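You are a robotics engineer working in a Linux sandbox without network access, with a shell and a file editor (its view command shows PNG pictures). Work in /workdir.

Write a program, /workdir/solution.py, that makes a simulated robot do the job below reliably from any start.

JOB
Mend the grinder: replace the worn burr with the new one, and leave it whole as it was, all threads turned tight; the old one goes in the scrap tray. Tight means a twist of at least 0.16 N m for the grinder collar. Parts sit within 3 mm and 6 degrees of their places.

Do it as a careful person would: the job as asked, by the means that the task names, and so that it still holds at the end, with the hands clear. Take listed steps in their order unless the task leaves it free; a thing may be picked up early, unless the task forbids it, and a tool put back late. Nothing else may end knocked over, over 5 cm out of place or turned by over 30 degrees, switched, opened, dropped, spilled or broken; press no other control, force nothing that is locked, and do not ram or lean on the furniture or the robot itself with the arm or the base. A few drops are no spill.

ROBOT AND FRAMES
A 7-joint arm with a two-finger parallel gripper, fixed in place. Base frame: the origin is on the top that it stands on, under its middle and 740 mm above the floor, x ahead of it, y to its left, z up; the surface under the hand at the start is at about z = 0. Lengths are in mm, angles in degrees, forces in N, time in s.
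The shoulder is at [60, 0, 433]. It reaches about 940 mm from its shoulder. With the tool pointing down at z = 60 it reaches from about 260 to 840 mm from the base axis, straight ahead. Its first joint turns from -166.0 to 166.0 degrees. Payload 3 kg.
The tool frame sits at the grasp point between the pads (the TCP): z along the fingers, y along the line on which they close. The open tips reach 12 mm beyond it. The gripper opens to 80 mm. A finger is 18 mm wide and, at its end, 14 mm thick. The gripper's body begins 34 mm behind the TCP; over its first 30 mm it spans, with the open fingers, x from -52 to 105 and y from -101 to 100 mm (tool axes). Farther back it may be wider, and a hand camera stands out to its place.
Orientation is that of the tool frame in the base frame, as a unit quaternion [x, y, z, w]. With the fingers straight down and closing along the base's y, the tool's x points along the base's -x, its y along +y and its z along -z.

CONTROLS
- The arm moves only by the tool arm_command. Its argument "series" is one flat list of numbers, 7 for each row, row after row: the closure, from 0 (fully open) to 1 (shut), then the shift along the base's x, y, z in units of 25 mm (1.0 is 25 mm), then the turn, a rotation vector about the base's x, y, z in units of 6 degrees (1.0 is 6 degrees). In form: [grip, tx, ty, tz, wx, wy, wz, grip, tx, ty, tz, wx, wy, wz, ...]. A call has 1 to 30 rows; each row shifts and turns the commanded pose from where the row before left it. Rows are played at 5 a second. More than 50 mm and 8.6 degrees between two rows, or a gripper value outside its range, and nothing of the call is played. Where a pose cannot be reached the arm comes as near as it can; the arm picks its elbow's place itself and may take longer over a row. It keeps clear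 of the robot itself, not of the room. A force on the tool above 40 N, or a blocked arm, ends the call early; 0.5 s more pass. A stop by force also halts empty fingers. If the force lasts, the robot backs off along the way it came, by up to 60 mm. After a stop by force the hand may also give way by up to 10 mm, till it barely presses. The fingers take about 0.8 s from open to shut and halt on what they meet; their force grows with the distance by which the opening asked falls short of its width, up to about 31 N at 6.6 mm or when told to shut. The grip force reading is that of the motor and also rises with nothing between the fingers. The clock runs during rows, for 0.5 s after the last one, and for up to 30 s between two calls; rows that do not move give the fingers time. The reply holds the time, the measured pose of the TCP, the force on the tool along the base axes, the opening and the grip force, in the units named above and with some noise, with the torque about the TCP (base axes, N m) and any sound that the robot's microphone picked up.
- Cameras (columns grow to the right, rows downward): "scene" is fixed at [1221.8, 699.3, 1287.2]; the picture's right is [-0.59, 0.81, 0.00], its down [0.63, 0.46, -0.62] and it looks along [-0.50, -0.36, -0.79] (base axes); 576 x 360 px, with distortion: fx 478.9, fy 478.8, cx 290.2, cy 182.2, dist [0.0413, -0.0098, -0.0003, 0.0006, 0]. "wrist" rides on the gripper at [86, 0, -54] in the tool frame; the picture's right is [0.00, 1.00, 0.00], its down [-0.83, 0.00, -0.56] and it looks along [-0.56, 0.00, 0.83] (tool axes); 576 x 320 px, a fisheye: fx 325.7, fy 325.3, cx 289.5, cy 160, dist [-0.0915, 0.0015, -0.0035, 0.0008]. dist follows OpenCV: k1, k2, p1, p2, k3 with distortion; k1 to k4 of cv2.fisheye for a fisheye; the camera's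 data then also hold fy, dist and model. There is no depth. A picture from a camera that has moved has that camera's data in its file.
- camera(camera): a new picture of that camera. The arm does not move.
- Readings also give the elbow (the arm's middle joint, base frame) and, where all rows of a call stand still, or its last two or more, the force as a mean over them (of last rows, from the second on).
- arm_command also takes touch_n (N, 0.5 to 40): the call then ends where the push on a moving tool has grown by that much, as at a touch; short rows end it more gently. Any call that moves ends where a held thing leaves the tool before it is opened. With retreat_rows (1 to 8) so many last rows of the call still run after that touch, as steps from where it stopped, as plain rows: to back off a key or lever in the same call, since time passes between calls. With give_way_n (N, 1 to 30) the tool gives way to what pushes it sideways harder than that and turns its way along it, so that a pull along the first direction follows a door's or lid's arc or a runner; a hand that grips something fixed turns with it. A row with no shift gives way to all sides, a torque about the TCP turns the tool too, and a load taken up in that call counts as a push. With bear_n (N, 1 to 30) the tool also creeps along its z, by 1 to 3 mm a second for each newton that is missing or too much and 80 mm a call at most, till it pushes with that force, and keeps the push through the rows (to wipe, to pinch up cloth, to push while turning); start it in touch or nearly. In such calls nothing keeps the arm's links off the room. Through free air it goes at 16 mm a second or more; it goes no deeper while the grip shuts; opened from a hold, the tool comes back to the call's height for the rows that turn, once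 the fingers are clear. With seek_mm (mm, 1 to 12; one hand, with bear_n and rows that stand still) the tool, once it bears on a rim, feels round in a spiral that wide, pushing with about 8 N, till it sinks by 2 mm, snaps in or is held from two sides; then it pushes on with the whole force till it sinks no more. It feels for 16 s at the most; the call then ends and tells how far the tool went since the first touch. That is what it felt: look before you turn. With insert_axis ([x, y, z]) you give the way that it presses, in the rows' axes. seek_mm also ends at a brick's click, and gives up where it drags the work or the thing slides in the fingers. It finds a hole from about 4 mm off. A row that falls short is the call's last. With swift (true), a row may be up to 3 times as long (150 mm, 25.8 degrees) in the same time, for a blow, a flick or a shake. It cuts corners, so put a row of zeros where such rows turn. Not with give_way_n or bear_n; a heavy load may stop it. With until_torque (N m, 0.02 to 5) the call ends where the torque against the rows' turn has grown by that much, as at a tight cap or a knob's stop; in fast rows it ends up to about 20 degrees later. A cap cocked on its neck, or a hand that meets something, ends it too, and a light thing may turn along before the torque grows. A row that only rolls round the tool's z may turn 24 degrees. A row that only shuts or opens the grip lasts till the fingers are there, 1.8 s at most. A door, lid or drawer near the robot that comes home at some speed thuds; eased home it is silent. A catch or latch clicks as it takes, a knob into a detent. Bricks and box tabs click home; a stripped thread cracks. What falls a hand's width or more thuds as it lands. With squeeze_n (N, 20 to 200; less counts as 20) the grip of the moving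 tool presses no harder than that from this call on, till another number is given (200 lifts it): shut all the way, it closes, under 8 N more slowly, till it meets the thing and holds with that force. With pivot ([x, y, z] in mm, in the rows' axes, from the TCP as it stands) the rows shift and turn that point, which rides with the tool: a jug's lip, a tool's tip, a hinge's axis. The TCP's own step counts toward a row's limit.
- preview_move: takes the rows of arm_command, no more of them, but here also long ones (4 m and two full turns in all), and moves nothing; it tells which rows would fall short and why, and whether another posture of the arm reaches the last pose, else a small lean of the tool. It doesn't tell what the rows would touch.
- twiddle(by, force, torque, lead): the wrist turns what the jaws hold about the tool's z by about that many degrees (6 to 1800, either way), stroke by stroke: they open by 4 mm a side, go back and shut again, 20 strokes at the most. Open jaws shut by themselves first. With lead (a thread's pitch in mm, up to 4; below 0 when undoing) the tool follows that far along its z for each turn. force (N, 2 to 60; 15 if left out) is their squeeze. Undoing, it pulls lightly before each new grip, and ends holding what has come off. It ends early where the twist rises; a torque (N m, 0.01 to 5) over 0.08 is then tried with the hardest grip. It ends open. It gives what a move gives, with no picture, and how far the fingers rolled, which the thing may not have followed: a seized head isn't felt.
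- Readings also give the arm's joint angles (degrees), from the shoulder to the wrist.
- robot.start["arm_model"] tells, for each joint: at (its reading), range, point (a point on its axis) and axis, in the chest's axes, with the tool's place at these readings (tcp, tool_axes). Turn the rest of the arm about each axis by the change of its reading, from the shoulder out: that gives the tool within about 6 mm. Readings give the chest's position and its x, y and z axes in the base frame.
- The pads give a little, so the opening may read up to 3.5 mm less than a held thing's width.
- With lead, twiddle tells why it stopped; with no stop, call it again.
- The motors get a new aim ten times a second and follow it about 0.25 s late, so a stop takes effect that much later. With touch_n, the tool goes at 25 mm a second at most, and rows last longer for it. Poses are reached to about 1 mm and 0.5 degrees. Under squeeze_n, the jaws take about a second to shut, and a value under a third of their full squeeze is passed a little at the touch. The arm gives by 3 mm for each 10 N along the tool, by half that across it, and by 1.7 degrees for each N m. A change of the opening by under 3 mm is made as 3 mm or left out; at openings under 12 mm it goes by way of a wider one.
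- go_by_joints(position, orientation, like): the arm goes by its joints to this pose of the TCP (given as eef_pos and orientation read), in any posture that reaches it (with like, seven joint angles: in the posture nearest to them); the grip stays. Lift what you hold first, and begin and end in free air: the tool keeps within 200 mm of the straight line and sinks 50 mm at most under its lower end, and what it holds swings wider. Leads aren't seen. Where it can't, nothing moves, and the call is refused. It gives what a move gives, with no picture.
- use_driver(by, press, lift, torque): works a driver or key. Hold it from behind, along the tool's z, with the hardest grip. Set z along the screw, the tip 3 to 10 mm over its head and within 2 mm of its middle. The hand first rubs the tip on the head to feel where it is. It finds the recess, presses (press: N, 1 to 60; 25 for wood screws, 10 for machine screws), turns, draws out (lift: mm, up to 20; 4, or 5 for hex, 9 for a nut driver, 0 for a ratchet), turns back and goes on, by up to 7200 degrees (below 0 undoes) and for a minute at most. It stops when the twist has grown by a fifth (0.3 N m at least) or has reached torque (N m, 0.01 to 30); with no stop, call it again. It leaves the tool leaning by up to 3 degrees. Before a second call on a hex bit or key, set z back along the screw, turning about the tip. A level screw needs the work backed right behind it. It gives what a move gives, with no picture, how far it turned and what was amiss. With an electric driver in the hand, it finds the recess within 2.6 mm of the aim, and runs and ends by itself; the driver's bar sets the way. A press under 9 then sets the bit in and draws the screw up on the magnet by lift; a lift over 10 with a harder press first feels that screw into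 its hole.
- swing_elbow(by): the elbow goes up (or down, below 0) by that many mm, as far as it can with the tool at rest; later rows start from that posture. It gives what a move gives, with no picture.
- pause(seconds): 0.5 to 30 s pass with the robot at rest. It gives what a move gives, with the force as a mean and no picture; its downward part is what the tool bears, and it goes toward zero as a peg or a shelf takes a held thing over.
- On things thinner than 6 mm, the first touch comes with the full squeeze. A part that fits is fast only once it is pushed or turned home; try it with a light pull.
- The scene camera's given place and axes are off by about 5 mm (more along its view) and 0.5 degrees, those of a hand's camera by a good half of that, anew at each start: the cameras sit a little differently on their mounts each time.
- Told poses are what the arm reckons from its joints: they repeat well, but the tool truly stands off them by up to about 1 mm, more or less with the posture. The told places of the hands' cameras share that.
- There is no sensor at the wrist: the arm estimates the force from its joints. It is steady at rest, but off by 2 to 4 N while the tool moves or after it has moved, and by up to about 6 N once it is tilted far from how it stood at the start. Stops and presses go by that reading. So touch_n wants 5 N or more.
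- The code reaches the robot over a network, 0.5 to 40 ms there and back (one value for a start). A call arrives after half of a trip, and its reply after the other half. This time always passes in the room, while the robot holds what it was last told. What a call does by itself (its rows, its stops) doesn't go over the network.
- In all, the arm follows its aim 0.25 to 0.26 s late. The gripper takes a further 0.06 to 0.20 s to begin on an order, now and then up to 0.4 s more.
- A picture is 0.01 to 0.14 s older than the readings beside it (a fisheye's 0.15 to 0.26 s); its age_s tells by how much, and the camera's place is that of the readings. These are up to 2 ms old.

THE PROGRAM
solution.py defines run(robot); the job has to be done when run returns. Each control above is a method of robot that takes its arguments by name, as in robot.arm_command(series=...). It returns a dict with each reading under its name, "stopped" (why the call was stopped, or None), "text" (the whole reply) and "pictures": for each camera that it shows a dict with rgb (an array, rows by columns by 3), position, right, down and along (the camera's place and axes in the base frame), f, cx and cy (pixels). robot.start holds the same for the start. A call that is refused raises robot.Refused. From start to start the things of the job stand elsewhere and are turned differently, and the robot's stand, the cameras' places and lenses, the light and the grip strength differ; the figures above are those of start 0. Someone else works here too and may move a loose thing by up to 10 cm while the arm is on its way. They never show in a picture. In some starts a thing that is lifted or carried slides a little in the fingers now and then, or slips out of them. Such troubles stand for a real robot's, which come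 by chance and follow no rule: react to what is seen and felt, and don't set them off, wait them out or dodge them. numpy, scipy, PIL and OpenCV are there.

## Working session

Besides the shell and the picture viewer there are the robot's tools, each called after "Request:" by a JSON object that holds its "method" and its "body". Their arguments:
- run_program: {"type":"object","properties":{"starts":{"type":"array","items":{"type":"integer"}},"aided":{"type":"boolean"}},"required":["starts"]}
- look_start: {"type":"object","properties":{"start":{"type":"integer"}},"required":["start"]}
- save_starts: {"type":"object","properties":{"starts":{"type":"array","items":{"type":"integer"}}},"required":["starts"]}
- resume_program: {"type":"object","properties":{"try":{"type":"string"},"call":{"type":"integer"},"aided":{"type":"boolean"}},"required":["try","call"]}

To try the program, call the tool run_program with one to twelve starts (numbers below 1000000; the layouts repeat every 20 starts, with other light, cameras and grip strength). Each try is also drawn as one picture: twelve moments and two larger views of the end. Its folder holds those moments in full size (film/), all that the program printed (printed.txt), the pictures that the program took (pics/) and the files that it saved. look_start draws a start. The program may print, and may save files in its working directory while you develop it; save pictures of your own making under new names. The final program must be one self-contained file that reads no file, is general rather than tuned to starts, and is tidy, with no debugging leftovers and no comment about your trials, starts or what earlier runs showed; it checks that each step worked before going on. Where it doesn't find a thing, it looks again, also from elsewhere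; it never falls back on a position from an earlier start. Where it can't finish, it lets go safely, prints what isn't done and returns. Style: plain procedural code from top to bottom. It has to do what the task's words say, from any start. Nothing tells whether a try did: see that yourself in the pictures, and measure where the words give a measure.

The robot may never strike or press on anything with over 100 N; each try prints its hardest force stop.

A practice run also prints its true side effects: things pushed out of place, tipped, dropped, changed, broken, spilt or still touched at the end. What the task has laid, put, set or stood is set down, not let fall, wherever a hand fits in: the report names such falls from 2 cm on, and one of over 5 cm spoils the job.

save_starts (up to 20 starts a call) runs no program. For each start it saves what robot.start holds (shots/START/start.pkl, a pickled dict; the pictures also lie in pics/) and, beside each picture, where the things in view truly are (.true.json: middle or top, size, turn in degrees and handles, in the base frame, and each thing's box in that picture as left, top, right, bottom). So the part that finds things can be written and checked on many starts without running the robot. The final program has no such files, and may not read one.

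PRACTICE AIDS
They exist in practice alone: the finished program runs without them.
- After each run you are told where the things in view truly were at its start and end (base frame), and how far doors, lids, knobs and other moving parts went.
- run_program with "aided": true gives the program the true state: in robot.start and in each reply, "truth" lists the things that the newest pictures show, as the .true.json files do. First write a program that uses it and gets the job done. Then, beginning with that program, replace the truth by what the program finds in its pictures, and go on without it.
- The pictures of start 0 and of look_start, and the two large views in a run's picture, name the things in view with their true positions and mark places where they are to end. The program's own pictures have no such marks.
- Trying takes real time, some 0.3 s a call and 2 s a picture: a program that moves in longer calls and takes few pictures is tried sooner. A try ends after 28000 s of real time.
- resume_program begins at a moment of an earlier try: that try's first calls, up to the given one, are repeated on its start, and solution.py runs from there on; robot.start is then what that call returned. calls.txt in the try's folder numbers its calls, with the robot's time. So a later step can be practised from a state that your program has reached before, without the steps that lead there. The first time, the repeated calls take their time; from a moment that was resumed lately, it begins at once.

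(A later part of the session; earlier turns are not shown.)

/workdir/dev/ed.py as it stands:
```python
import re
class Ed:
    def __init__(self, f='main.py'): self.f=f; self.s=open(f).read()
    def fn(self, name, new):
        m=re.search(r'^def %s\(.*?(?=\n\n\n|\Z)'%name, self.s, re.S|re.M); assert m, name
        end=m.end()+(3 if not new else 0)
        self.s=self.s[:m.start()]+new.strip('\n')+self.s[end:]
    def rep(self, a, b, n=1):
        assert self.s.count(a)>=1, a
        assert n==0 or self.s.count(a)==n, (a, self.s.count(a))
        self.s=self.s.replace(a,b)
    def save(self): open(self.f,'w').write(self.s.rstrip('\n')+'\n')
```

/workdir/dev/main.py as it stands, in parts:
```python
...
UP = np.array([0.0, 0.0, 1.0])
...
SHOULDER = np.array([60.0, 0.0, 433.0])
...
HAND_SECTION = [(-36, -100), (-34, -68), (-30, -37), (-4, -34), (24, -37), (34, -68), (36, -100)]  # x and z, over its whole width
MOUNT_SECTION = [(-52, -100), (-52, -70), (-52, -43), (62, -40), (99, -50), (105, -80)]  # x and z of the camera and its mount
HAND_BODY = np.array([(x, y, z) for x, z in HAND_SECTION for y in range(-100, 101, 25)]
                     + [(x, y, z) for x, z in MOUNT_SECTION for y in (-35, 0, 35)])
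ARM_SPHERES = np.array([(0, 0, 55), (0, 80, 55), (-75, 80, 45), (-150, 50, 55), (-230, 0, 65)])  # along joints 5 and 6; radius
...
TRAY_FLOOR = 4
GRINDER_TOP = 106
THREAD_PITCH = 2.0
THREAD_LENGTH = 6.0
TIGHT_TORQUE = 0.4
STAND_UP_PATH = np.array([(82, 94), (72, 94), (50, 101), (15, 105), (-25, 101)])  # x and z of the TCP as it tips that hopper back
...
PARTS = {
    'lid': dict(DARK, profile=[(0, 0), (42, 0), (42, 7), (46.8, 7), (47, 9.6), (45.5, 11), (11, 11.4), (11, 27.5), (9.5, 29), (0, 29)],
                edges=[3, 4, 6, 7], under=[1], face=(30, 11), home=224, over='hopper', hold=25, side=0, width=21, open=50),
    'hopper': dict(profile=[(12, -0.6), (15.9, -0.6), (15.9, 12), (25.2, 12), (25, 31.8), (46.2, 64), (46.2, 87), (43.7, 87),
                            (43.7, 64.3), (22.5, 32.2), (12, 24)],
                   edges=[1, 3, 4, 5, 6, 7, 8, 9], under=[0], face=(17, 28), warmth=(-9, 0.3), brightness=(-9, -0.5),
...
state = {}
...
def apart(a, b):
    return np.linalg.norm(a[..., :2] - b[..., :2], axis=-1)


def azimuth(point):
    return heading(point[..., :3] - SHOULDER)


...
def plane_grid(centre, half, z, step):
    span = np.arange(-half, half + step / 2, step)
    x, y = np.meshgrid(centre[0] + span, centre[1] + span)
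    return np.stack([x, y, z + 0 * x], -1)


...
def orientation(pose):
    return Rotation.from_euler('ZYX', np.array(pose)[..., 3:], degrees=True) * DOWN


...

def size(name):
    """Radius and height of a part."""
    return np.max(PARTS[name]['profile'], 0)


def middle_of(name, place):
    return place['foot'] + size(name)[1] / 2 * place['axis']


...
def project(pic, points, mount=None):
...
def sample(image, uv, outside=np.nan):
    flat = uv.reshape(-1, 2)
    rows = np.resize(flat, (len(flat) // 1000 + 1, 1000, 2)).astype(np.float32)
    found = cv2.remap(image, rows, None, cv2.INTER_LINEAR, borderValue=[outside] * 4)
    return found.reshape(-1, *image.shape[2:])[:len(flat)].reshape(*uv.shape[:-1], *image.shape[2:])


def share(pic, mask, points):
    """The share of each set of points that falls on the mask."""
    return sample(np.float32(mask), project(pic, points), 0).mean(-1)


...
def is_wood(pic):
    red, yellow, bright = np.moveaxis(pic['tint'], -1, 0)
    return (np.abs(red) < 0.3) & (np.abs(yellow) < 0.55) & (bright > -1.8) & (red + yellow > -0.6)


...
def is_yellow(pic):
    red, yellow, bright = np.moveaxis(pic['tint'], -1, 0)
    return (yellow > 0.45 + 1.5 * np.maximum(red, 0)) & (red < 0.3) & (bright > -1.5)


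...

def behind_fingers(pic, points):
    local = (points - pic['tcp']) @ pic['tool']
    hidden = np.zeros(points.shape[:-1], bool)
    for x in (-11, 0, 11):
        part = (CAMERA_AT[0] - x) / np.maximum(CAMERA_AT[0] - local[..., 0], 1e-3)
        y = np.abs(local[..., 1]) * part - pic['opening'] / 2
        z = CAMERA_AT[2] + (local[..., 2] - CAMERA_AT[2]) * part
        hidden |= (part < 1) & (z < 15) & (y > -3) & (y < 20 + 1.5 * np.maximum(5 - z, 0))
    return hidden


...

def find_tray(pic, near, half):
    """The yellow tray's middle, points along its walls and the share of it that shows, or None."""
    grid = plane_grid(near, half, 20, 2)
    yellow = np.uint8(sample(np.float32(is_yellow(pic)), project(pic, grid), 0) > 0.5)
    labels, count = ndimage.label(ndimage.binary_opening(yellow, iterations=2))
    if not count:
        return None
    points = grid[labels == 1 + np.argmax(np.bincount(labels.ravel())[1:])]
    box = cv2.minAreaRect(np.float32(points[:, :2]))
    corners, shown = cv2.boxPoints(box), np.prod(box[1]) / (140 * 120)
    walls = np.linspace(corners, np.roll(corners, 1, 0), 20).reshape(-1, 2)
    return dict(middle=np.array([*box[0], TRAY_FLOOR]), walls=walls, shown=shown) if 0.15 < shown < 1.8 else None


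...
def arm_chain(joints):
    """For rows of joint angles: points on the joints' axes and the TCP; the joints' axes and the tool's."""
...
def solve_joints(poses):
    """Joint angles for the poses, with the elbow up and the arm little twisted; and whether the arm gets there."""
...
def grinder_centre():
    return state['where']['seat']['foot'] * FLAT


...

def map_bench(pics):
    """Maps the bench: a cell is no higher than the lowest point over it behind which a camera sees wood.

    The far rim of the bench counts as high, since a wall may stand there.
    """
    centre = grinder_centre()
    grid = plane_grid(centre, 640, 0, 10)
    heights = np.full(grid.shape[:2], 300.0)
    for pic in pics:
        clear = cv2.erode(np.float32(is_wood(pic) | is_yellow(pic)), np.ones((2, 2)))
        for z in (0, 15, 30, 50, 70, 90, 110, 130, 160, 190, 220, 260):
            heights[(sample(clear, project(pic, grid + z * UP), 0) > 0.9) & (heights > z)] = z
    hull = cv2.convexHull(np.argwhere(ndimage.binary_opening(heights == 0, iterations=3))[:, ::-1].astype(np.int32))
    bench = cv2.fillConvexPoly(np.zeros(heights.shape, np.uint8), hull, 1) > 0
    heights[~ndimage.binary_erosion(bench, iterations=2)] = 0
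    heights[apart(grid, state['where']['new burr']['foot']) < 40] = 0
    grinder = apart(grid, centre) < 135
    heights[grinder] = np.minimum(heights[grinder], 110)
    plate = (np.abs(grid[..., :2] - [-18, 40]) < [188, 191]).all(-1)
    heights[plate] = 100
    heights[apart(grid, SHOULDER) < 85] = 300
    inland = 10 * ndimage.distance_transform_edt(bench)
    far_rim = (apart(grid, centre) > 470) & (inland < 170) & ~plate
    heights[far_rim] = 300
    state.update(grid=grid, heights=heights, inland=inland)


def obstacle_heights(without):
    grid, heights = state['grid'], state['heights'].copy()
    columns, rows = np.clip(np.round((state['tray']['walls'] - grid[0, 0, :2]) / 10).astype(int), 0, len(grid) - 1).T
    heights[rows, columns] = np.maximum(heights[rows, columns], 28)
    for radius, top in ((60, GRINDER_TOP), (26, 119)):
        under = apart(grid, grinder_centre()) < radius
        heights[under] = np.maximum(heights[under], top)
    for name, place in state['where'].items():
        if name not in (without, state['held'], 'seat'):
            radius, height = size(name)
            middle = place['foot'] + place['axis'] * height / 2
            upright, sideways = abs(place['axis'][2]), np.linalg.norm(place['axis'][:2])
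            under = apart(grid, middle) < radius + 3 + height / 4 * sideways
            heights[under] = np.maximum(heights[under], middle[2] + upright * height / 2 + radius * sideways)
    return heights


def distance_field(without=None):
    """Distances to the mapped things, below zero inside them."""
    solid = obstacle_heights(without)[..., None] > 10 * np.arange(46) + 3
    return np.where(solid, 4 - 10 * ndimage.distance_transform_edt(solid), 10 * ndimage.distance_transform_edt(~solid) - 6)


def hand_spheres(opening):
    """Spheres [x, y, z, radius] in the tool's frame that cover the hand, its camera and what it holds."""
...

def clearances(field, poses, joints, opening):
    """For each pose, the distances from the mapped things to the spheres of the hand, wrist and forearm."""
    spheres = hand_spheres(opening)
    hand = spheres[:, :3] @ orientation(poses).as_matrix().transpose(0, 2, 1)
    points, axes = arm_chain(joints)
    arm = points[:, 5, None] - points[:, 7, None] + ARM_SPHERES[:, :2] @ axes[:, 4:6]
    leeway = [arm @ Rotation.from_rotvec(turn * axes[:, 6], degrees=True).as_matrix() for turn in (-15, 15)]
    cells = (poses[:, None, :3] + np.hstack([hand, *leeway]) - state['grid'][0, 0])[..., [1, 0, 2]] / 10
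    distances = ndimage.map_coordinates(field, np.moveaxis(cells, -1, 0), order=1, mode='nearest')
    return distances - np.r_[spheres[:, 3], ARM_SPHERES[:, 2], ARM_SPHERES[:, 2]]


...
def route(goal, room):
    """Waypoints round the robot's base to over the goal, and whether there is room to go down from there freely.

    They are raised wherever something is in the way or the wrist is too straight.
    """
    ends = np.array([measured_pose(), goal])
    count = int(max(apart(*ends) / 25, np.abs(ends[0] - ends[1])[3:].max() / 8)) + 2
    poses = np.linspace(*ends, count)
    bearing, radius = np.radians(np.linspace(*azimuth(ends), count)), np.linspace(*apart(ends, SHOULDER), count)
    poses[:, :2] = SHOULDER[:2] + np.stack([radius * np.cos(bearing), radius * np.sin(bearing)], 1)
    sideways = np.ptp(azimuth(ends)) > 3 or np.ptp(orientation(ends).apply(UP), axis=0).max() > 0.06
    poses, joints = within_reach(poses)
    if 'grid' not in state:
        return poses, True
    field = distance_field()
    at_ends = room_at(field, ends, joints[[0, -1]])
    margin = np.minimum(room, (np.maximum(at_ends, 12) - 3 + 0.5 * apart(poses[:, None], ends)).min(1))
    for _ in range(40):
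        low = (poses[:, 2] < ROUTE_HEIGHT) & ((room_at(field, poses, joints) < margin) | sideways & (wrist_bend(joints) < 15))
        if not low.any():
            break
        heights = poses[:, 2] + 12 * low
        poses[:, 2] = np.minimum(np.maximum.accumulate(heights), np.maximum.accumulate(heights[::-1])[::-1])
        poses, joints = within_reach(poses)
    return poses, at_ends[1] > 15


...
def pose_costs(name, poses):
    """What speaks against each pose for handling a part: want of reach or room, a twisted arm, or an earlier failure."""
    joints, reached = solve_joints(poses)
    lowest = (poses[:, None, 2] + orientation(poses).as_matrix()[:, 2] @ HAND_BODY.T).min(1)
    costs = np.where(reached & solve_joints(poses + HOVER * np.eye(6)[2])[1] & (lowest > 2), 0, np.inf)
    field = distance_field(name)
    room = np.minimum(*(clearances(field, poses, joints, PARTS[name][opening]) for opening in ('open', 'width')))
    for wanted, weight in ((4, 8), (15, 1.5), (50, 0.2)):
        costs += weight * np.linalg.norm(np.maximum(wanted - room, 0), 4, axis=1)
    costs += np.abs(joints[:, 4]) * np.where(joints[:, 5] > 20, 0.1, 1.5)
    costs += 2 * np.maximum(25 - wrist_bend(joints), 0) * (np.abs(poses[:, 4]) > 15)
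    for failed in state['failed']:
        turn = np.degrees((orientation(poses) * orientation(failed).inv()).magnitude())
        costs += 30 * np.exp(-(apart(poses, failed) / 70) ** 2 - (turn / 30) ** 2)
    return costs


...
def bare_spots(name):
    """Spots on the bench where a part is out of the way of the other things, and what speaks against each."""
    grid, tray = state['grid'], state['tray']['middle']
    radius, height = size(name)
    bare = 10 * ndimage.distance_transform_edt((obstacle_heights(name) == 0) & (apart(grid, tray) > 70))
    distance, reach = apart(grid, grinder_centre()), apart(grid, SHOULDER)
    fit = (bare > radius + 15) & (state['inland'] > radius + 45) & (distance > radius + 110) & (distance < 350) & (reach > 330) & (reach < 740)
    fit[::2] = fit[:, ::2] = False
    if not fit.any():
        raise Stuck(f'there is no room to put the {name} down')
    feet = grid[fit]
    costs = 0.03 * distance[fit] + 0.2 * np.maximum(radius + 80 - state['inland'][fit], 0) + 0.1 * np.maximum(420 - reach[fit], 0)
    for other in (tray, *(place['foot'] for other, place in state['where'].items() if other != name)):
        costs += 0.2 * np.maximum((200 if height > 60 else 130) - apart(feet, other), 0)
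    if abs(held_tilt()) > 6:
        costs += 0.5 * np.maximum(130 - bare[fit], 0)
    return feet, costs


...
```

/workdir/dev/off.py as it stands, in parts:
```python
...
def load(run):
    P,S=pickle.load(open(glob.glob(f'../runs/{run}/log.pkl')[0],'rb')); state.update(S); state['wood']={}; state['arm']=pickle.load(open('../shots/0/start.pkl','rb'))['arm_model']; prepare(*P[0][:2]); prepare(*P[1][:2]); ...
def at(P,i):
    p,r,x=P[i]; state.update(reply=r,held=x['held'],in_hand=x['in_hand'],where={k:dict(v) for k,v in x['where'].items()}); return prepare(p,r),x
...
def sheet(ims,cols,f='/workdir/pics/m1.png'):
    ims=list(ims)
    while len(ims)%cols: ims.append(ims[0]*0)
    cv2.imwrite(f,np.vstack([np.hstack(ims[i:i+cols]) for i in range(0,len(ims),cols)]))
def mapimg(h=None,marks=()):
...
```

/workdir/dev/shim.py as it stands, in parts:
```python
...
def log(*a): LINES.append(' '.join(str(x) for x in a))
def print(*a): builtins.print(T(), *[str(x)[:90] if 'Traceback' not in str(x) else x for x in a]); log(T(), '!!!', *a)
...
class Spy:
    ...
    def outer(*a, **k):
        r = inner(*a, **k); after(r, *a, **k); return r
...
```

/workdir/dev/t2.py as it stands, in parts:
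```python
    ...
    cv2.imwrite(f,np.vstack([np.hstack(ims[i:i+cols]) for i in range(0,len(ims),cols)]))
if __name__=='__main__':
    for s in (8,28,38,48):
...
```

View /workdir/pics/m1.png

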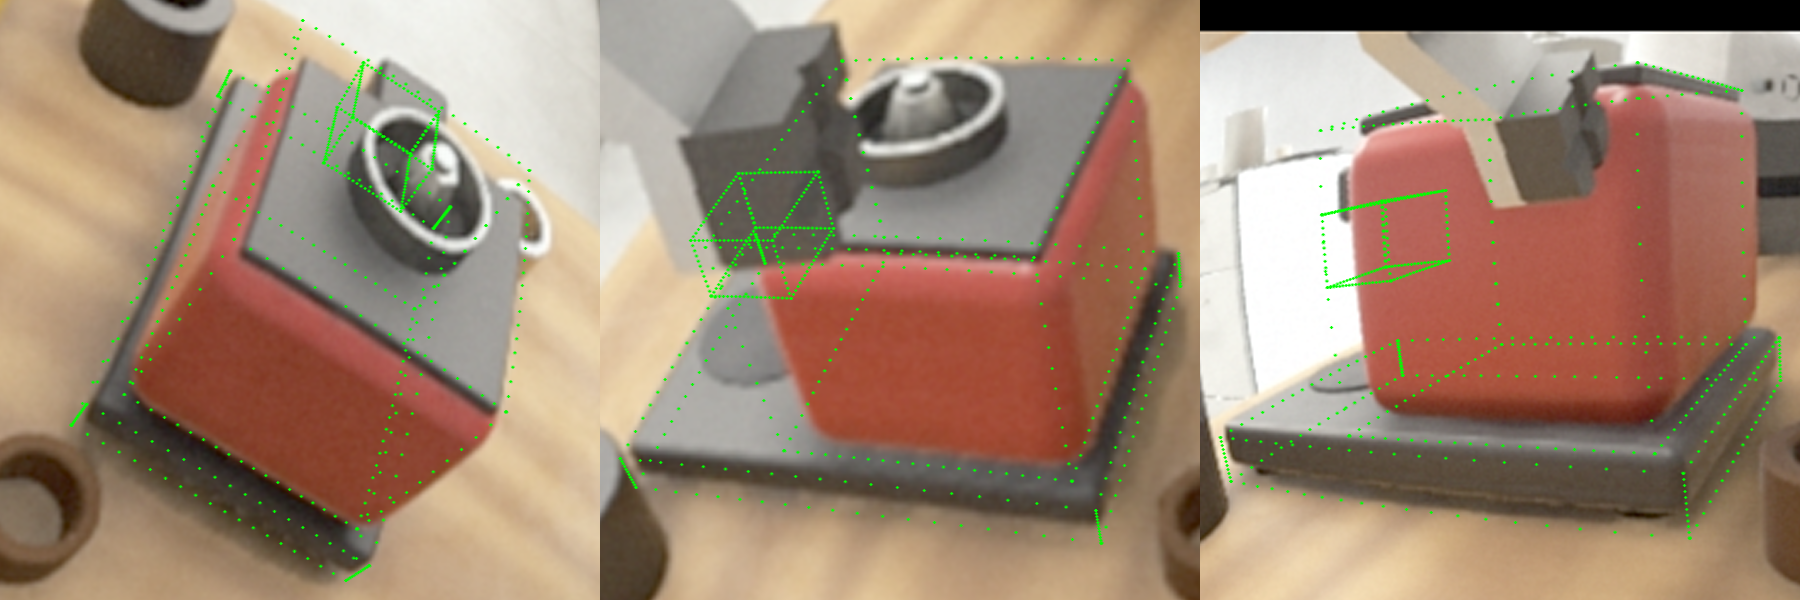

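```bash
cd /workdir/dev; python3 - <<'E'
from ed import Ed
e=Ed()
e.rep('''HAND_BODY = np.array([(x, y, z) for x, z in HAND_SECTION for y in range(-100, 101, 25)]
                     + [(x, y, z) for x, z in MOUNT_SECTION for y in (-35, 0, 35)])''','''HAND_BODY = np.array([(x, y, z) for x, z in HAND_SECTION for y in np.linspace(-100, 100, 13)]
                     + [(x, y, z) for x, z in MOUNT_SECTION for y in np.linspace(-35, 35, 6)])''')
e.rep('''GRINDER_TOP = 106
''','''GRINDER_TOP = 106
GRINDER_BLOCKS = [(-27.5, 87.5, 60, 20), (5, 46, 50, 105), (-58, 22, 18, 92)]  # base, housing, chute: offset, half length, half width, top
LEAFLET_SLOPE = 1.8
''')
e.rep('''def size(name):''','''def beyond(*excess):
    """The distance from a block, given how far a point lies outside each pair of its faces; below zero inside it."""
    return np.sqrt(sum(np.maximum(e, 0) ** 2 for e in excess)) + np.minimum(np.maximum.reduce(excess), 0)


def seen_along(points, centre, yaw):
    """The coordinates of points from centre, along the heading yaw and to the left of it."""
    x, y, yaw = points[..., 0] - centre[0], points[..., 1] - centre[1], np.radians(yaw)
    return x * np.cos(yaw) + y * np.sin(yaw), y * np.cos(yaw) - x * np.sin(yaw)


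def size(name):''')
e.rep('''def behind_fingers(''','''def is_paper(pic):
    red, yellow, bright = np.moveaxis(pic['tint'], -1, 0)
    return (red + yellow < -0.9) & (bright > 0.2)


def behind_fingers(''')
e.fn('find_tray','''
def find_heading(pics, centre):
    """The heading at which the grinder's base covers the least wood and has the most of it close round."""
    def wood_along(margin, z):
        offset, length, width, _ = GRINDER_BLOCKS[0]
        corners = np.array([(1, 1, 0), (-1, 1, 0), (-1, -1, 0), (1, -1, 0)]) * [length + margin, width + margin, 0] + [offset, 0, z]
        points = centre + np.linspace(corners, np.roll(corners, 1, 0), 20).reshape(-1, 3) @ turns
        return sum(share(pic, is_wood(pic), points) for pic in pics)

    turns = Rotation.from_rotvec(np.outer(np.arange(360), -UP), degrees=True).as_matrix()
    return np.argmax(sum(wood_along(margin, 12) - wood_along(-margin, 12) for margin in (2, 6)))


def find_tray(pic, near, half):
    """The yellow tray's middle, size and heading and the share of it that shows, or None."""
    grid = plane_grid(near, half, 20, 2)
    yellow = np.uint8(sample(np.float32(is_yellow(pic)), project(pic, grid), 0) > 0.5)
    labels, count = ndimage.label(ndimage.binary_opening(yellow, iterations=2))
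    if not count:
        return None
    points = grid[labels == 1 + np.argmax(np.bincount(labels.ravel())[1:])]
    middle, (length, width), yaw = cv2.minAreaRect(np.float32(points[:, :2]))
    tray = dict(middle=np.array([*middle, TRAY_FLOOR]), length=length, width=width, yaw=yaw, shown=length * width / (140 * 120))
    return tray if 0.15 < tray['shown'] < 1.8 else None
''')
e.fn('map_bench','''
def from_grinder(points):
    x, y = seen_along(points, grinder_centre(), state['heading'])
    return np.minimum.reduce([beyond(np.abs(x - offset) - length, np.abs(y) - width, points[..., 2] - top)
                              for offset, length, width, top in GRINDER_BLOCKS])


def leaflet_heights(pics, grid, bare):
    """The most that the leaflet's height can be over each cell. It leans back from a long straight edge of paper on the bare bench."""
    views = np.array([sample(np.float32(is_paper(pic)), project(pic, grid + z * UP), 0) for pic in pics for z in (4, 10)])
    edge = grid[(views.sum(0) > 0.9) & ndimage.binary_dilation(bare) & ~bare]
    lines = []
    for point in edge:
        for yaw in range(180):
            along, across = seen_along(edge, point, yaw)
            lines.append((along[(np.abs(across) < 7) & (np.abs(along) < 220)], point, yaw))
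    on_line, point, yaw = max(lines, key=lambda line: len(line[0]), default=([], None, None))
    if len(on_line) < 21:
        return np.inf
    along, behind = seen_along(grid, point, yaw)
    within = (along > on_line.min() - 15) & (along < on_line.max() + 15)
    behind *= -np.sign(behind[bare & within & (np.abs(behind) < 50)].sum())
    return np.where(within & (behind > -20), LEAFLET_SLOPE * np.maximum(behind + 8, 0), np.inf)


def map_bench(pics):
    """Maps the bench round the grinder: a cell is no higher than the lowest point over it behind which a camera sees wood.

    The far rim of the bench counts as high, since a wall may stand there.
    """
    centre = grinder_centre()
    state['heading'] = find_heading(pics, centre)
    grid = plane_grid(centre, 640, 0, 10)
    heights = np.full(grid.shape[:2], 300.0)
    for pic in pics:
        clear = cv2.erode(np.float32(is_wood(pic) | is_yellow(pic)), np.ones((2, 2)))
        for z in (0, 15, 30, 50, 70, 90, 110, 130, 160, 190, 220, 260):
            heights[(sample(clear, project(pic, grid + z * UP), 0) > 0.9) & (heights > z)] = z
    bare = ndimage.binary_opening(heights == 0, iterations=3)
    hull = cv2.convexHull(np.argwhere(bare)[:, ::-1].astype(np.int32))
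    bench = cv2.fillConvexPoly(np.zeros(heights.shape, np.uint8), hull, 1) > 0
    inland = 10 * ndimage.distance_transform_edt(bench)
    heights = np.minimum(heights, leaflet_heights(pics, grid, bare & (inland > 80)))
    heights[~ndimage.binary_erosion(bench, iterations=2)] = 0
    heights[(apart(grid, state['where']['new burr']['foot']) < 40) | (from_grinder(grid) < 25)] = 0
    heights[(apart(grid, centre) < 135) & (heights > 110)] = 110
    plate = (np.abs(grid[..., :2] - [-18, 40]) < [188, 191]).all(-1)
    heights[plate] = 100
    heights[(apart(grid, SHOULDER) < 85) | (apart(grid, centre) > 470) & (inland < 170) & ~plate] = 300
    solid = heights[..., None] > 10 * np.arange(46) + 3
    field = np.where(solid, 4 - 10 * ndimage.distance_transform_edt(solid), 10 * ndimage.distance_transform_edt(~solid) - 6)
    state.update(grid=grid, field=field, inland=inland)
''')
e.fn('obstacle_heights','')
e.fn('distance_field','''
def room_round(points, without=None):
    """Distances from the points to the mapped things, the grinder, the tray and the parts; below zero inside them."""
    cells, tray = (points - state['grid'][0, 0])[..., [1, 0, 2]] / 10, state['tray']
    x, y = seen_along(points, tray['middle'], tray['yaw'])
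    from_walls = np.abs(beyond(np.abs(x) - tray['length'] / 2, np.abs(y) - tray['width'] / 2) + 4)
    distances = [ndimage.map_coordinates(state['field'], np.moveaxis(cells, -1, 0), order=1, mode='nearest'),
                 from_grinder(points), beyond(from_walls - 4, points[..., 2] - 28)]
    for name, place in state['where'].items():
        if name not in (without, state['held']):
            (radius, height), offsets = size(name), points - middle_of(name, place)
            along = offsets @ place['axis']
            across = np.sqrt(np.maximum((offsets ** 2).sum(-1) - along ** 2, 0))
            distances.append(beyond(across - radius, np.abs(along) - height / 2) - 1)
    return np.minimum.reduce(distances)
''')
e.fn('clearances','''
def clearances(poses, joints, opening, without=None):
    """For each pose, the room round the spheres of the hand, wrist and forearm."""
    spheres = hand_spheres(opening)
    hand = spheres[:, :3] @ orientation(poses).as_matrix().transpose(0, 2, 1)
    points, axes = arm_chain(joints)
    arm = points[:, 5, None] - points[:, 7, None] + ARM_SPHERES[:, :2] @ axes[:, 4:6]
    leeway = [arm @ Rotation.from_rotvec(turn * axes[:, 6], degrees=True).as_matrix() for turn in (-15, 15)]
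    radii = np.r_[spheres[:, 3], ARM_SPHERES[:, 2], ARM_SPHERES[:, 2]]
    return room_round(poses[:, None, :3] + np.hstack([hand, *leeway]), without) - radii
''')
e.fn('room_at','''
def room_at(poses, joints):
    """The least room at each pose, with the fingers as they are or are about to be."""
    return clearances(poses, joints, max(state['reply']['opening'], 80 * (1 - state['closure']))).min(1)
''')
e.rep('''    field = distance_field()
    at_ends = room_at(field, ends, joints[[0, -1]])''','''    at_ends = room_at(ends, joints[[0, -1]])''')
e.rep('room_at(field, poses, joints) < margin','room_at(poses, joints) < margin')
e.rep('''    field = distance_field(name)
    room = np.minimum(*(clearances(field, poses, joints, PARTS[name][opening]) for opening in ('open', 'width')))''','''    room = np.minimum(*(clearances(poses, joints, PARTS[name][opening], name) for opening in ('open', 'width')))''')
e.rep('''    bare = 10 * ndimage.distance_transform_edt((obstacle_heights(name) == 0) & (apart(grid, tray) > 70))''','''    bare = np.minimum(room_round(grid, name), apart(grid, tray) - 70)''')
e.save()
E
cat > t90.py <<'E'
from off import *
import os
def survey_pics(P):
    k=[i for i,(p,r,x) in enumerate(P) if p['model']!='fisheye' and x['where']][0]
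    return [at(P,i)[0] for i in (k-8,k-7,k-6,k-5,k)],k
def remap(run):
    P=load(run); pics,k=survey_pics(P); at(P,k+1)
    trays=[t for t in (find_tray(p,grinder_centre(),600) for p in pics[:4]) if t]; state['tray']=min(trays,key=lambda t:abs(t['shown']-1.1))
    map_bench(pics); return P,pics
def heights(): return (state['field']<0).sum(2)*10.
RUNS={int(f.split('start')[1].split('/')[0])%20:f.split('/')[2] for f in sorted(glob.glob('../runs/05[12]*/log.pkl'))}
if __name__=='__main__':
    ims=[]
    for s in range(20):
        t=time.time(); P,pics=remap(RUNS[s]); print(s,state['heading'],'%.1fs'%(time.time()-t),end='; ')
        h=heights(); h[room_round(state['grid']+3*UP)<0]=np.maximum(h,40)[room_round(state['grid']+3*UP)<0]
        im=mapimg(h)[30:-30,30:-30].copy(); cv2.putText(im,str(s),(5,20),0,0.7,(255,255,255),2); ims.append(im)
    sheet(ims,5)
E
python3 t90.py
```

```text
0 271 0.9s; 1 134 0.9s; 2 45 0.8s; 3 316 0.8s; 4 136 0.8s; 5 134 0.7s; 6 134 0.7s; 7 135 0.7s; 8 89 0.7s; 9 225 1.1s; 10 91 0.8s; 11 270 0.7s; 12 90 0.9s; 13 133 0.8s; 14 269 0.9s; 15 46 1.0s; 16 135 0.8s; 17 315 0.8s; 18 91 0.7s; 19 136 0.7s; 
```

View /workdir/pics/m1.png

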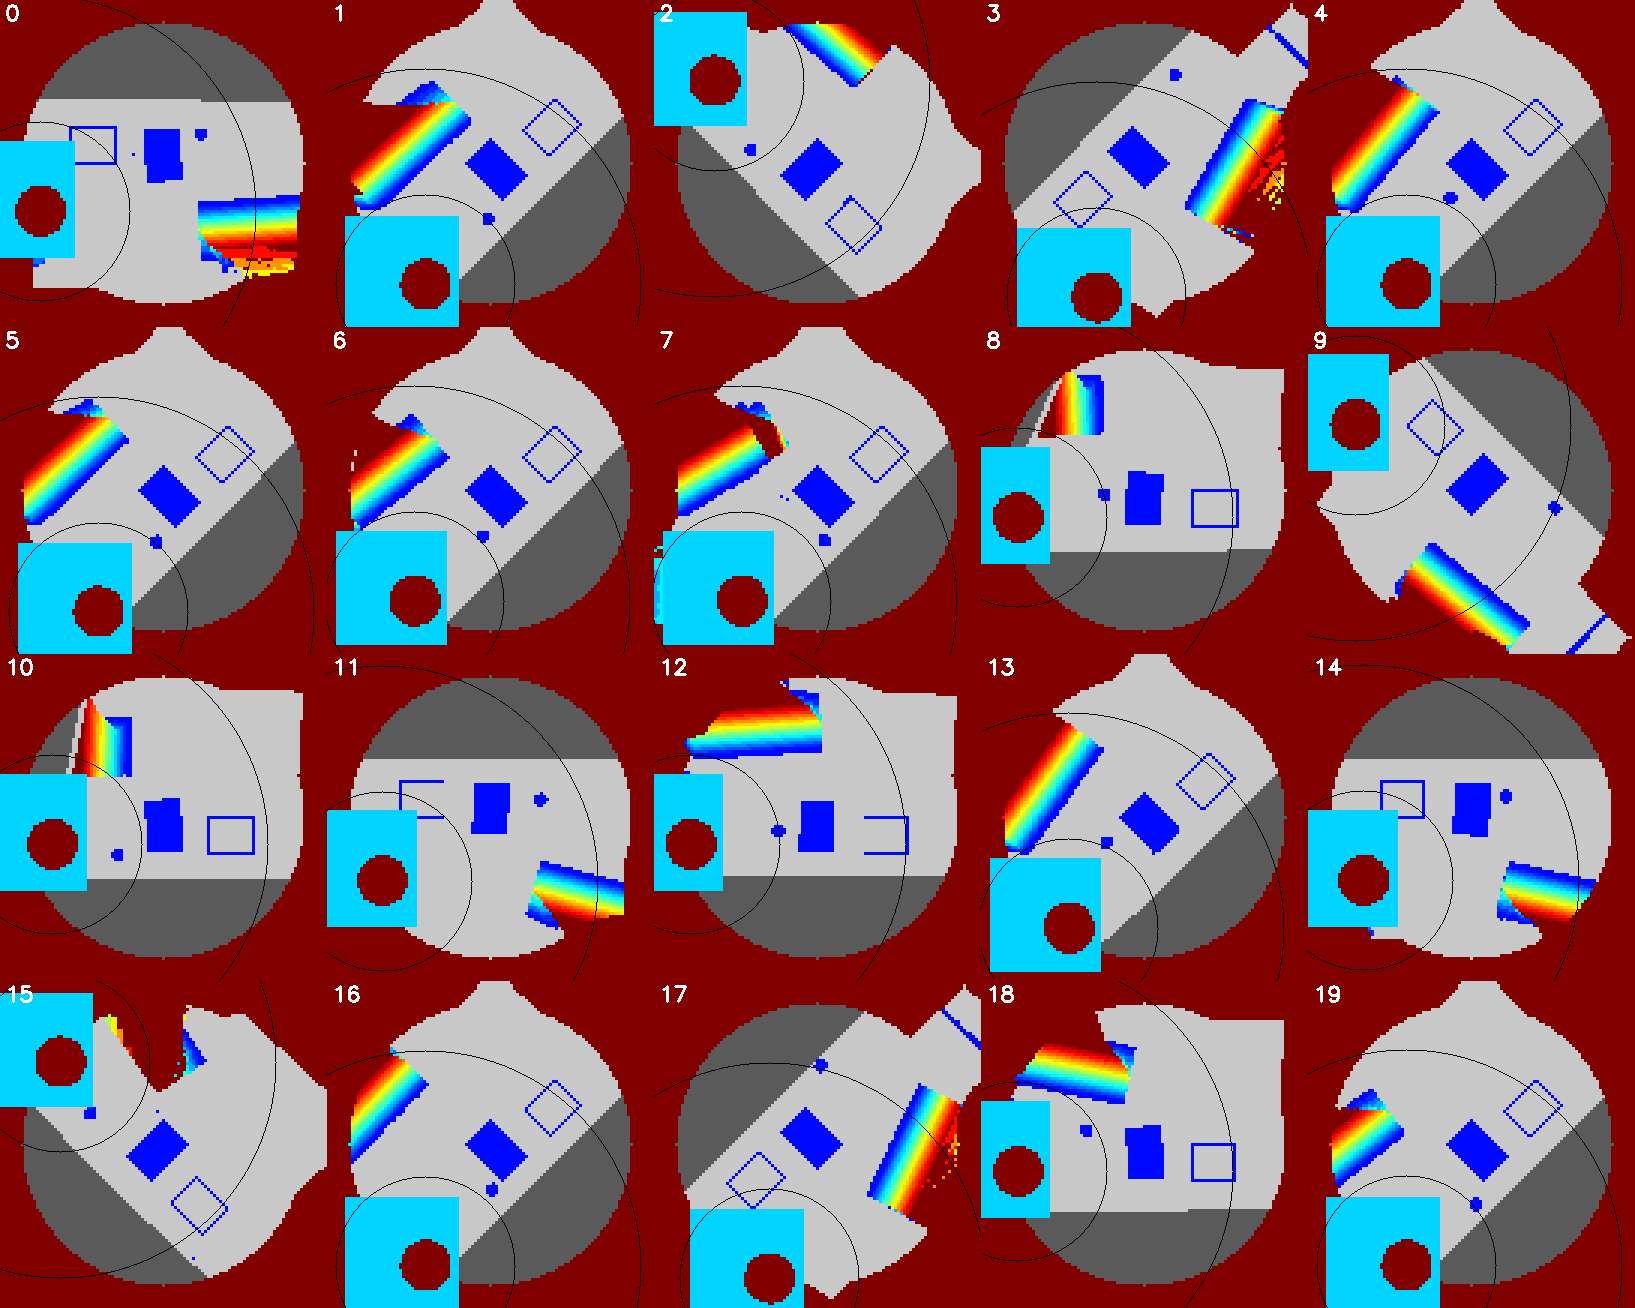

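```bash
cd /workdir/dev; python3 - <<'E'
from ed import Ed
e=Ed()
e.fn('leaflet_heights','''
def leaflet_heights(pics, grid, bare):
    """The leaflet's height over each cell, where it faces the way the grinder does: it leans back from a straight edge of paper."""
    paper = sum(sample(np.float32(is_paper(pic)), project(pic, grid + z * UP), 0) for pic in pics for z in (4, 10)) > 0.9
    edge, lines = grid[paper & ndimage.binary_dilation(bare) & ~bare], []
    for point in edge:
        for yaw in state['heading'] + np.arange(-20, 21):
            behind, along = seen_along(edge, point, yaw)
            lines.append((along[(np.abs(behind) < 6) & (np.abs(along) < 220)], point, yaw))
    on_line, point, yaw = max(lines, key=lambda line: len(line[0]), default=([], None, None))
    if len(on_line) < 18:
        return np.inf
    behind, along = seen_along(grid, point, yaw)
    over = (along > on_line.min() - 20) & (along < on_line.max() + 20) & (behind > -20)
    return np.where(over, LEAFLET_SLOPE * np.maximum(behind + 8, 0), np.inf)
''')
e.save()
E
cat > t91.py <<'E'
from t90 import *
LEAF={1:(-2,464,45),5:(-49,502,44),6:(-50,418,39),7:(-3,467,34),8:(130,363,4),9:(413,-596,141),12:(279,392,4),15:(343,120,-55),18:(224,356,-11),19:(-168,387,37)}
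HEAD={0:270,2:45,3:315,8:90,9:225,10:90,11:270,12:90,14:270,15:45,17:315,18:90}
if __name__=='__main__':
  out={}
  for f in sorted(glob.glob('../runs/03[0-289]*/log.pkl')+glob.glob('../runs/05[12]*/log.pkl')):
    run=f.split('/')[2]; s=int(run.split('start')[1])%20
    try: P,pics=remap(run)
    except Exception as e: print(run,repr(e)); continue
    err=(state['heading']-HEAD.get(s,135)+180)%360-180; txt='%d'%err
    if s in LEAF:
        u,v=np.meshgrid(np.linspace(-210,210,22),np.linspace(0,297,12)); W=Rotation.from_euler('z',LEAF[s][2],degrees=True).apply(np.stack([u,-96.5+v/2,6+v*.866],-1).reshape(-1,3))+[*LEAF[s][:2],0]
        W=W[apart(W,grinder_centre())<420]; r=room_round(W); txt+='/%.0f,%.0f'%(np.median(r),r.max())
    out.setdefault(s,[]).append(txt)
  for s in sorted(out): print(s,*out[s])
E
python3 t91.py; python3 t90.py
```

```text
0 1 1 1 1
1 1/-7,38 1/-1,16 -1/-2,15 0/-2,36 -1/-1,51
2 0 -1 0 1 0
3 0 1 0 1 1
4 -1 -1 0 -1 0 1
5 0/-4,38 -1/-5,19 0/-4,22 -1/-4,45
6 -1/-3,51 -1/-3,23 -1/-3,24 -1/-6,35
7 -1/-4,38 -1/-1,37 0/-5,24 0/0,17
8 -1/-21,33 -2/-21,32 0/-4,40 -1/-22,26
9 1/-2,6 0/-7,6 0/-2,7 0/-2,6
10 -1 0 0 1
11 0 1 0
12 1/-1,16 -1/-2,18 0/-2,28
13 -1 0 -1 -2
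14 0 1 -1
15 0/-4,38 -2/-5,67 0/-6,50 0/-5,50 0/-4,38 1/-30,27
16 -1 -1 0
17 1 1 0 0
18 0/-3,28 0/-4,38 0/-2,38 1/-3,35
19 0/4,42 0/-4,52 1/-2,52
0 271 0.7s; 1 134 0.6s; 2 45 0.6s; 3 316 0.6s; 4 136 0.5s; 5 134 0.5s; 6 134 0.5s; 7 135 0.6s; 8 89 0.5s; 9 225 0.5s; 10 91 0.5s; 11 270 0.5s; 12 90 0.5s; 13 133 0.5s; 14 269 0.5s; 15 46 0.5s; 16 135 0.5s; 17 315 0.5s; 18 91 0.5s; 19 136 0.5s; 
```

```bash
cd /workdir/dev; python3 - <<'E'
from ed import Ed
e=Ed()
e.fn('leaflet_heights','''
def map_leaflet(pics, grid, bare, heights):
    """Corrects the heights for a leaflet that faces the way the grinder does: it leans back from a straight edge of paper."""
    paper = sum(sample(np.float32(is_paper(pic)), project(pic, grid + z * UP), 0) for pic in pics for z in (4, 10)) > 0.9
    edge, lines = grid[paper & ndimage.binary_dilation(bare) & ~bare], []
    for point in edge:
        for yaw in state['heading'] + np.arange(-20, 21):
            behind, along = seen_along(edge, point, yaw)
            lines.append((along[(np.abs(behind) < 6) & (np.abs(along) < 300)], point, yaw))
    on_line, point, yaw = max(lines, key=lambda line: len(line[0]), default=([], None, None))
    if len(on_line) >= 18:
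        behind, along = seen_along(grid, point, yaw)
        aside = np.maximum(on_line.min() - along, along - on_line.max())
        under = (aside < np.where(heights > 200, 25, 10)) & (behind > -20) & (behind < 150)
        heights[under] = LEAFLET_SLOPE * np.maximum(behind[under] + 8, 0)
''')
e.rep("    heights = np.minimum(heights, leaflet_heights(pics, grid, bare & (inland > 80)))\n","    map_leaflet(pics, grid, bare & (inland > 80), heights)\n")
e.save()
E
python3 t91.py | grep /; python3 t90.py >/dev/null
```

```text
1 1/-7,4 1/-3,5 -1/5,10 0/-3,5 -1/-3,5
5 0/-6,-0 -1/-7,9 0/-6,8 -1/-6,7
6 -1/-5,6 -1/-1,5 -1/-5,-1 -1/-6,-1
7 -1/-5,3 -1/-0,4 0/-6,2 0/-2,17
8 -1/-21,33 -2/-21,32 0/-4,10 -1/-22,26
9 1/-5,4 0/-6,3 0/-1,6 0/-3,5
12 1/-1,4 -1/-3,3 0/-2,3
15 0/-4,1 -2/-5,4 0/-5,1 0/-5,0 0/-3,4 1/-30,27
18 0/-3,2 0/-4,7 0/-2,5 1/-3,2
19 0/3,10 0/-4,11 1/-2,5
```

View /workdir/pics/m1.png

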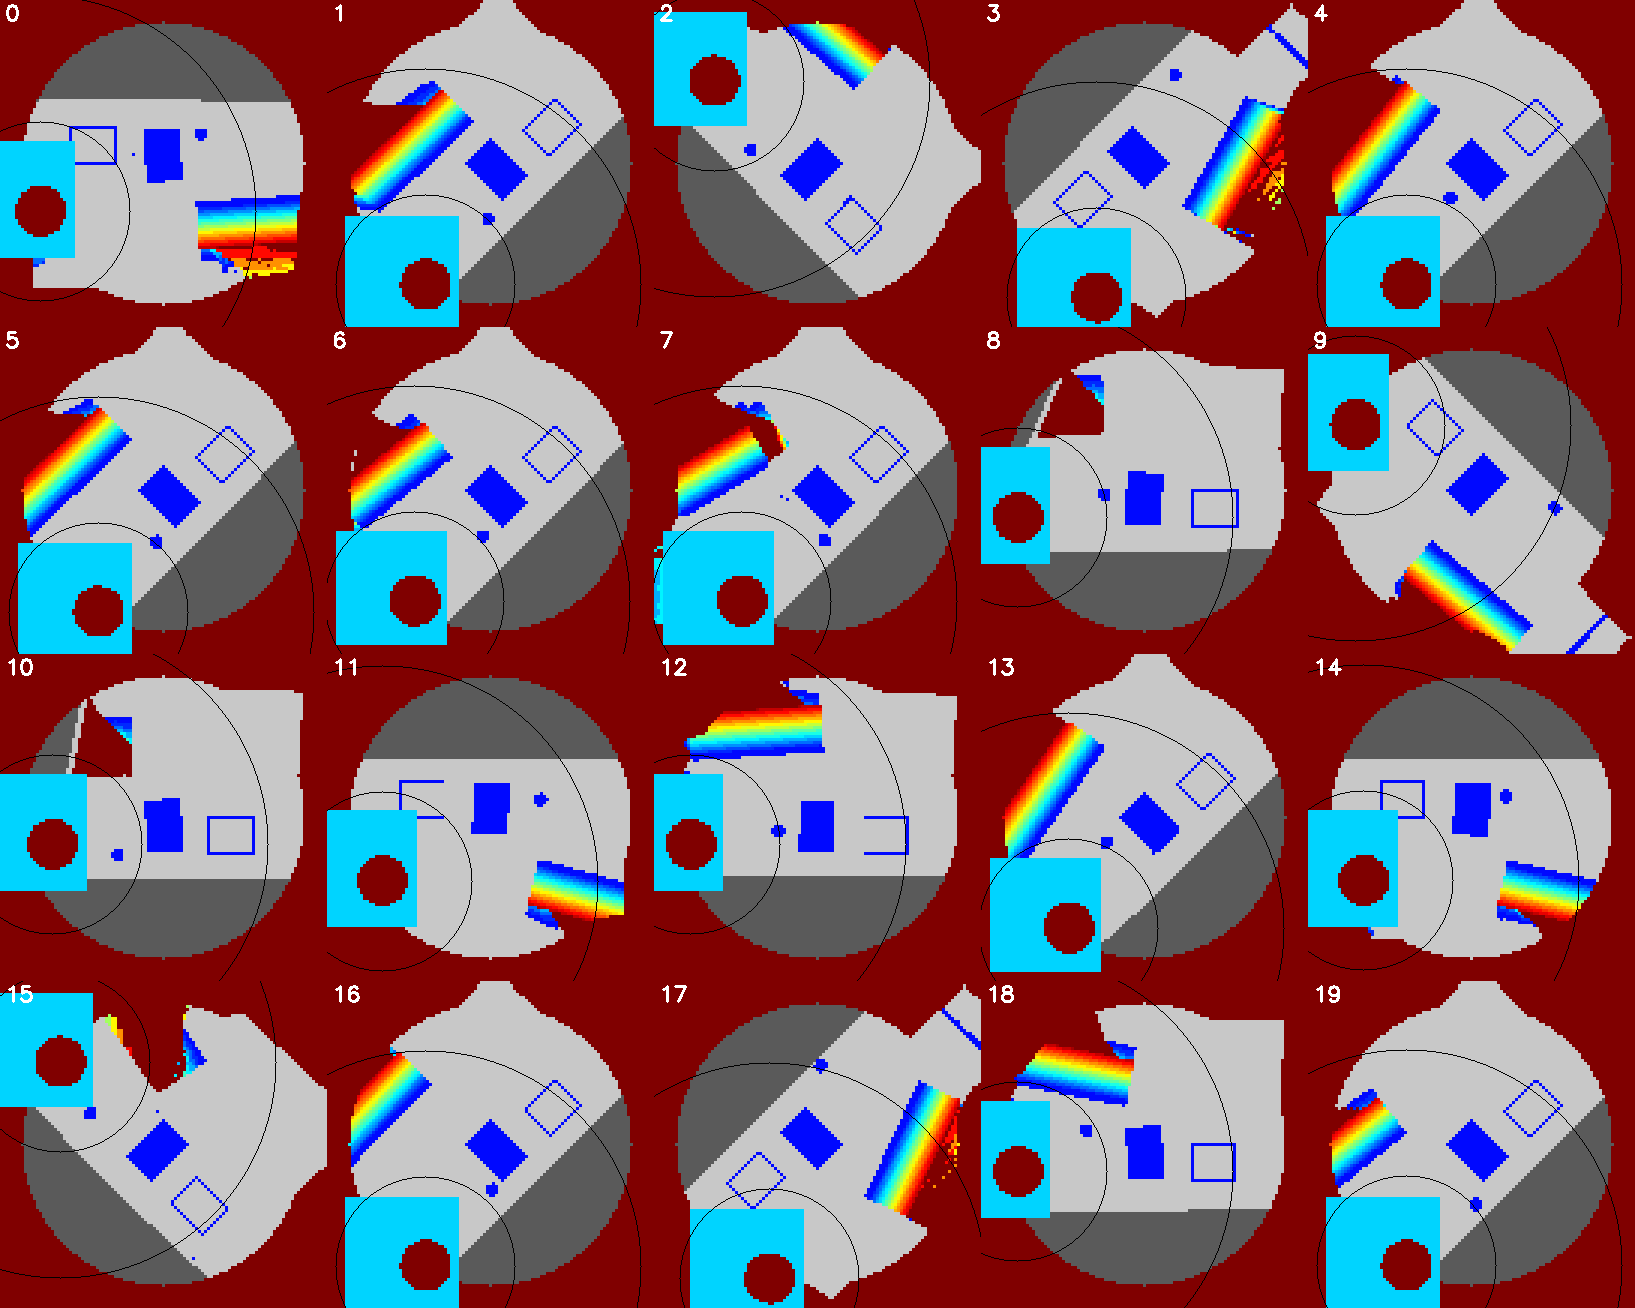

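```bash
cd /workdir/dev; python3 - <<'E'
from ed import Ed
e=Ed()
e.rep('''    map_leaflet(pics, grid, bare & (inland > 80), heights)
    heights[~ndimage.binary_erosion(bench, iterations=2)] = 0
    heights[(apart(grid, state['where']['new burr']['foot']) < 40) | (from_grinder(grid) < 25)] = 0
    heights[(apart(grid, centre) < 135) & (heights > 110)] = 110
''','''    heights[(inland < 25) | (apart(grid, state['where']['new burr']['foot']) < 40) | (from_grinder(grid) < 50)] = 0
    map_leaflet(pics, grid, bare & (inland > 80), heights)
''')
e.save()
E
cat > t92.py <<'E'
from t90 import *
part=int(sys.argv[1]); rng=np.random.default_rng(part)
def variant(name,pitches,offs,ystep):
    part,place=PARTS[name],state['where'][name]
    Y,Pt,O=[a.ravel() for a in np.meshgrid(azimuth(place['foot'])+np.arange(-105,196,ystep),pitches,offs)]
    poses=np.stack([0*Y,0*Y,part['hold']+0.11*abs(Pt),Y,Pt,0*Y],1)
    poses[:,:3]+=place['foot']+orientation(poses*[1,1,1,1,0,0]).apply(np.stack([O,part['side']+0*O,0*O],1))
    return poses,14*(Pt!=0)+0.5*abs(Pt)+3*abs(O)
A=(0,12,-12,24,-24,36,-36); B=(0,5,-5,9,-9,14,-14,24,-24,36,-36)
V={'now':(A,(0,),15),'yaw':(A,(0,),5),'pitch':(B,(0,),15),'off':(A,(0,5,-5),15),'yaw+off':(A,(0,5,-5),7.5),'all':(B,(0,5,-5),7.5)}
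res={k:[] for k in V}; info=[]
for s in range(part,20,2):
    P,pics=remap(RUNS[s])
    idx=[i for i,(p,r,x) in enumerate(P) if x['where'] and x['held'] is None and all(x['where'][n]['foot'][2]<6 for n in ('lid','hopper','collar','ring','worn burr','new burr'))]
    pic,x=at(P,idx[0]); state['failed']=[]
    for name in ('new burr','ring','collar','hopper','lid'):
        place=state['where'][name]; home=place['foot'].copy(); k=0
        for _ in range(80):
            a=rng.uniform(0,6.283); f=home+rng.uniform(50,100)*np.array([np.cos(a),np.sin(a),0])
            c=((f-state['grid'][0,0])[[1,0]]/10)[:,None]
            if room_round(f[None],name)[0]<size(name)[0]+19 or ndimage.map_coordinates(state['inland'],c,order=1)[0]<size(name)[0] or apart(f,state['tray']['middle'])<80: continue
            place['foot']=f
            for key,(pt,of,ys) in V.items():
                if key!='now' and res['now'][-1]>5: res[key].append(res['now'][-1]); continue
                poses,c0=variant(name,pt,of if name!='hopper' else (0,),ys); c1=pose_costs(name,poses); b=np.argmin(c0+c1)
                j,ok=solve_joints(poses[b:b+1]); cl=clearances(poses[b:b+1],j,PARTS[name]['open'],name)[0]; res[key].append(cl.min() if np.isfinite(c1[b]) else -99)
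                sp=hand_spheres(60); w='y%.0f p%.0f'%(poses[b,3]-azimuth(f),poses[b,4]),sp[cl.argmin()] if cl.argmin()<len(sp) else cl.argmin()-len(sp)
            info.append((s,name,apart(f,grinder_centre()),apart(f,SHOULDER),w))
            k+=1
            if k==(16 if name=='new burr' else 8 if name=='ring' else 5): break
        place['foot']=grinder_centre()+PARTS[name]['home']*UP
for k,v in res.items(): v=np.array(v); print(k,len(v),[(t,int((v<t).sum())) for t in (4,2,0,-4,-8,-50)])
for i,t in enumerate(info):
    if res['now'][i]<2: print(t[0],t[1],'G %.0f reach %.0f'%t[2:4],[round(res[k][i]) for k in V],*t[4])
E
(OMP_NUM_THREADS=1 timeout 560 python3 t92.py 0 > r0.txt 2>&1 & OMP_NUM_THREADS=1 timeout 560 python3 t92.py 1 > r1.txt 2>&1; wait); cat r0.txt r1.txt
```

```text
now 388 [(4, 12), (2, 5), (0, 2), (-4, 0), (-8, 0), (-50, 0)]
yaw 388 [(4, 9), (2, 4), (0, 2), (-4, 0), (-8, 0), (-50, 0)]
pitch 388 [(4, 7), (2, 3), (0, 2), (-4, 1), (-8, 0), (-50, 0)]
off 388 [(4, 10), (2, 3), (0, 2), (-4, 1), (-8, 0), (-50, 0)]
yaw+off 388 [(4, 5), (2, 3), (0, 2), (-4, 0), (-8, 0), (-50, 0)]
all 388 [(4, 3), (2, 2), (0, 2), (-4, 0), (-8, 0), (-50, 0)]
8 new burr G 115 reach 320 [1, 4, 5, 6, 8, 8] y8 p0 [-52.   7. -70.   0.]
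10 ring G 257 reach 637 [0, 1, 2, 5, 6, 8] y8 p-14 [-52.  -7. -43.   0.]
18 new burr G 272 reach 259 [1, 1, 3, 1, 1, 3] y0 p14 [-30. 100. -37.   0.]
18 new burr G 287 reach 257 [-3, -2, -7, -5, 0, 0] y8 p24 [ 24.   66.7 -37.    0. ]
18 new burr G 289 reach 258 [-3, -1, -3, -3, -3, -3] y8 p24 [ 24.   66.7 -37.    0. ]
now 390 [(4, 19), (2, 14), (0, 9), (-4, 2), (-8, 2), (-50, 1)]
yaw 390 [(4, 13), (2, 10), (0, 5), (-4, 2), (-8, 2), (-50, 1)]
pitch 390 [(4, 16), (2, 8), (0, 6), (-4, 2), (-8, 2), (-50, 1)]
off 390 [(4, 14), (2, 6), (0, 4), (-4, 1), (-8, 1), (-50, 1)]
yaw+off 390 [(4, 8), (2, 4), (0, 3), (-4, 1), (-8, 1), (-50, 1)]
all 390 [(4, 7), (2, 3), (0, 2), (-4, 1), (-8, 1), (-50, 1)]
1 new burr G 117 reach 341 [-2, 5, 4, 2, 2, 4] y30 p-9 [-52. -35. -43.   0.]
1 ring G 207 reach 660 [0, 1, 1, 3, 5, 6] y22 p-14 [-52.  35. -43.   0.]
3 new burr G 386 reach 856 [-15, -15, -15, 22, 22, 22] y180 p36 [-52.  35. -43.   0.]
3 new burr G 394 reach 867 [-99, -99, -99, -99, -99, -99] y-105 p0 [  36.  100. -100.    0.]
3 ring G 161 reach 313 [0, 0, 5, 4, 4, 5] y195 p5 [105.  35. -80.   0.]
3 ring G 154 reach 320 [0, 0, 3, 5, 5, 4] y195 p5 [105.  35. -80.   0.]
3 ring G 155 reach 319 [1, 7, 4, 2, 7, 7] y142 p0 [-34.  50. -68.   0.]
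5 new burr G 166 reach 297 [-2, 3, -2, 3, 3, 3] y-45 p36 [ -36.  100. -100.    0.]
5 new burr G 119 reach 339 [-3, 0, -3, -3, 3, 3] y38 p-5 [-30. 100. -37.   0.]
5 new burr G 113 reach 345 [-3, -3, -3, -3, -3, -3] y-15 p0 [ 99.  -7. -50.   0.]
7 ring G 105 reach 543 [0, 4, 3, 2, 4, 4] y188 p-14 [ 62. -35. -40.   0.]
11 collar G 127 reach 425 [-2, 0, 1, 3, 4, 2] y98 p14 [-52. -21. -70.   0.]
13 new burr G 115 reach 330 [1, 1, 4, 5, 5, 5] y15 p0 [-52. -35. -70.   0.]
15 ring G 215 reach 654 [0, 0, 0, 0, 0, 0] y38 p-14 [  0. -52. -22.  10.]
```

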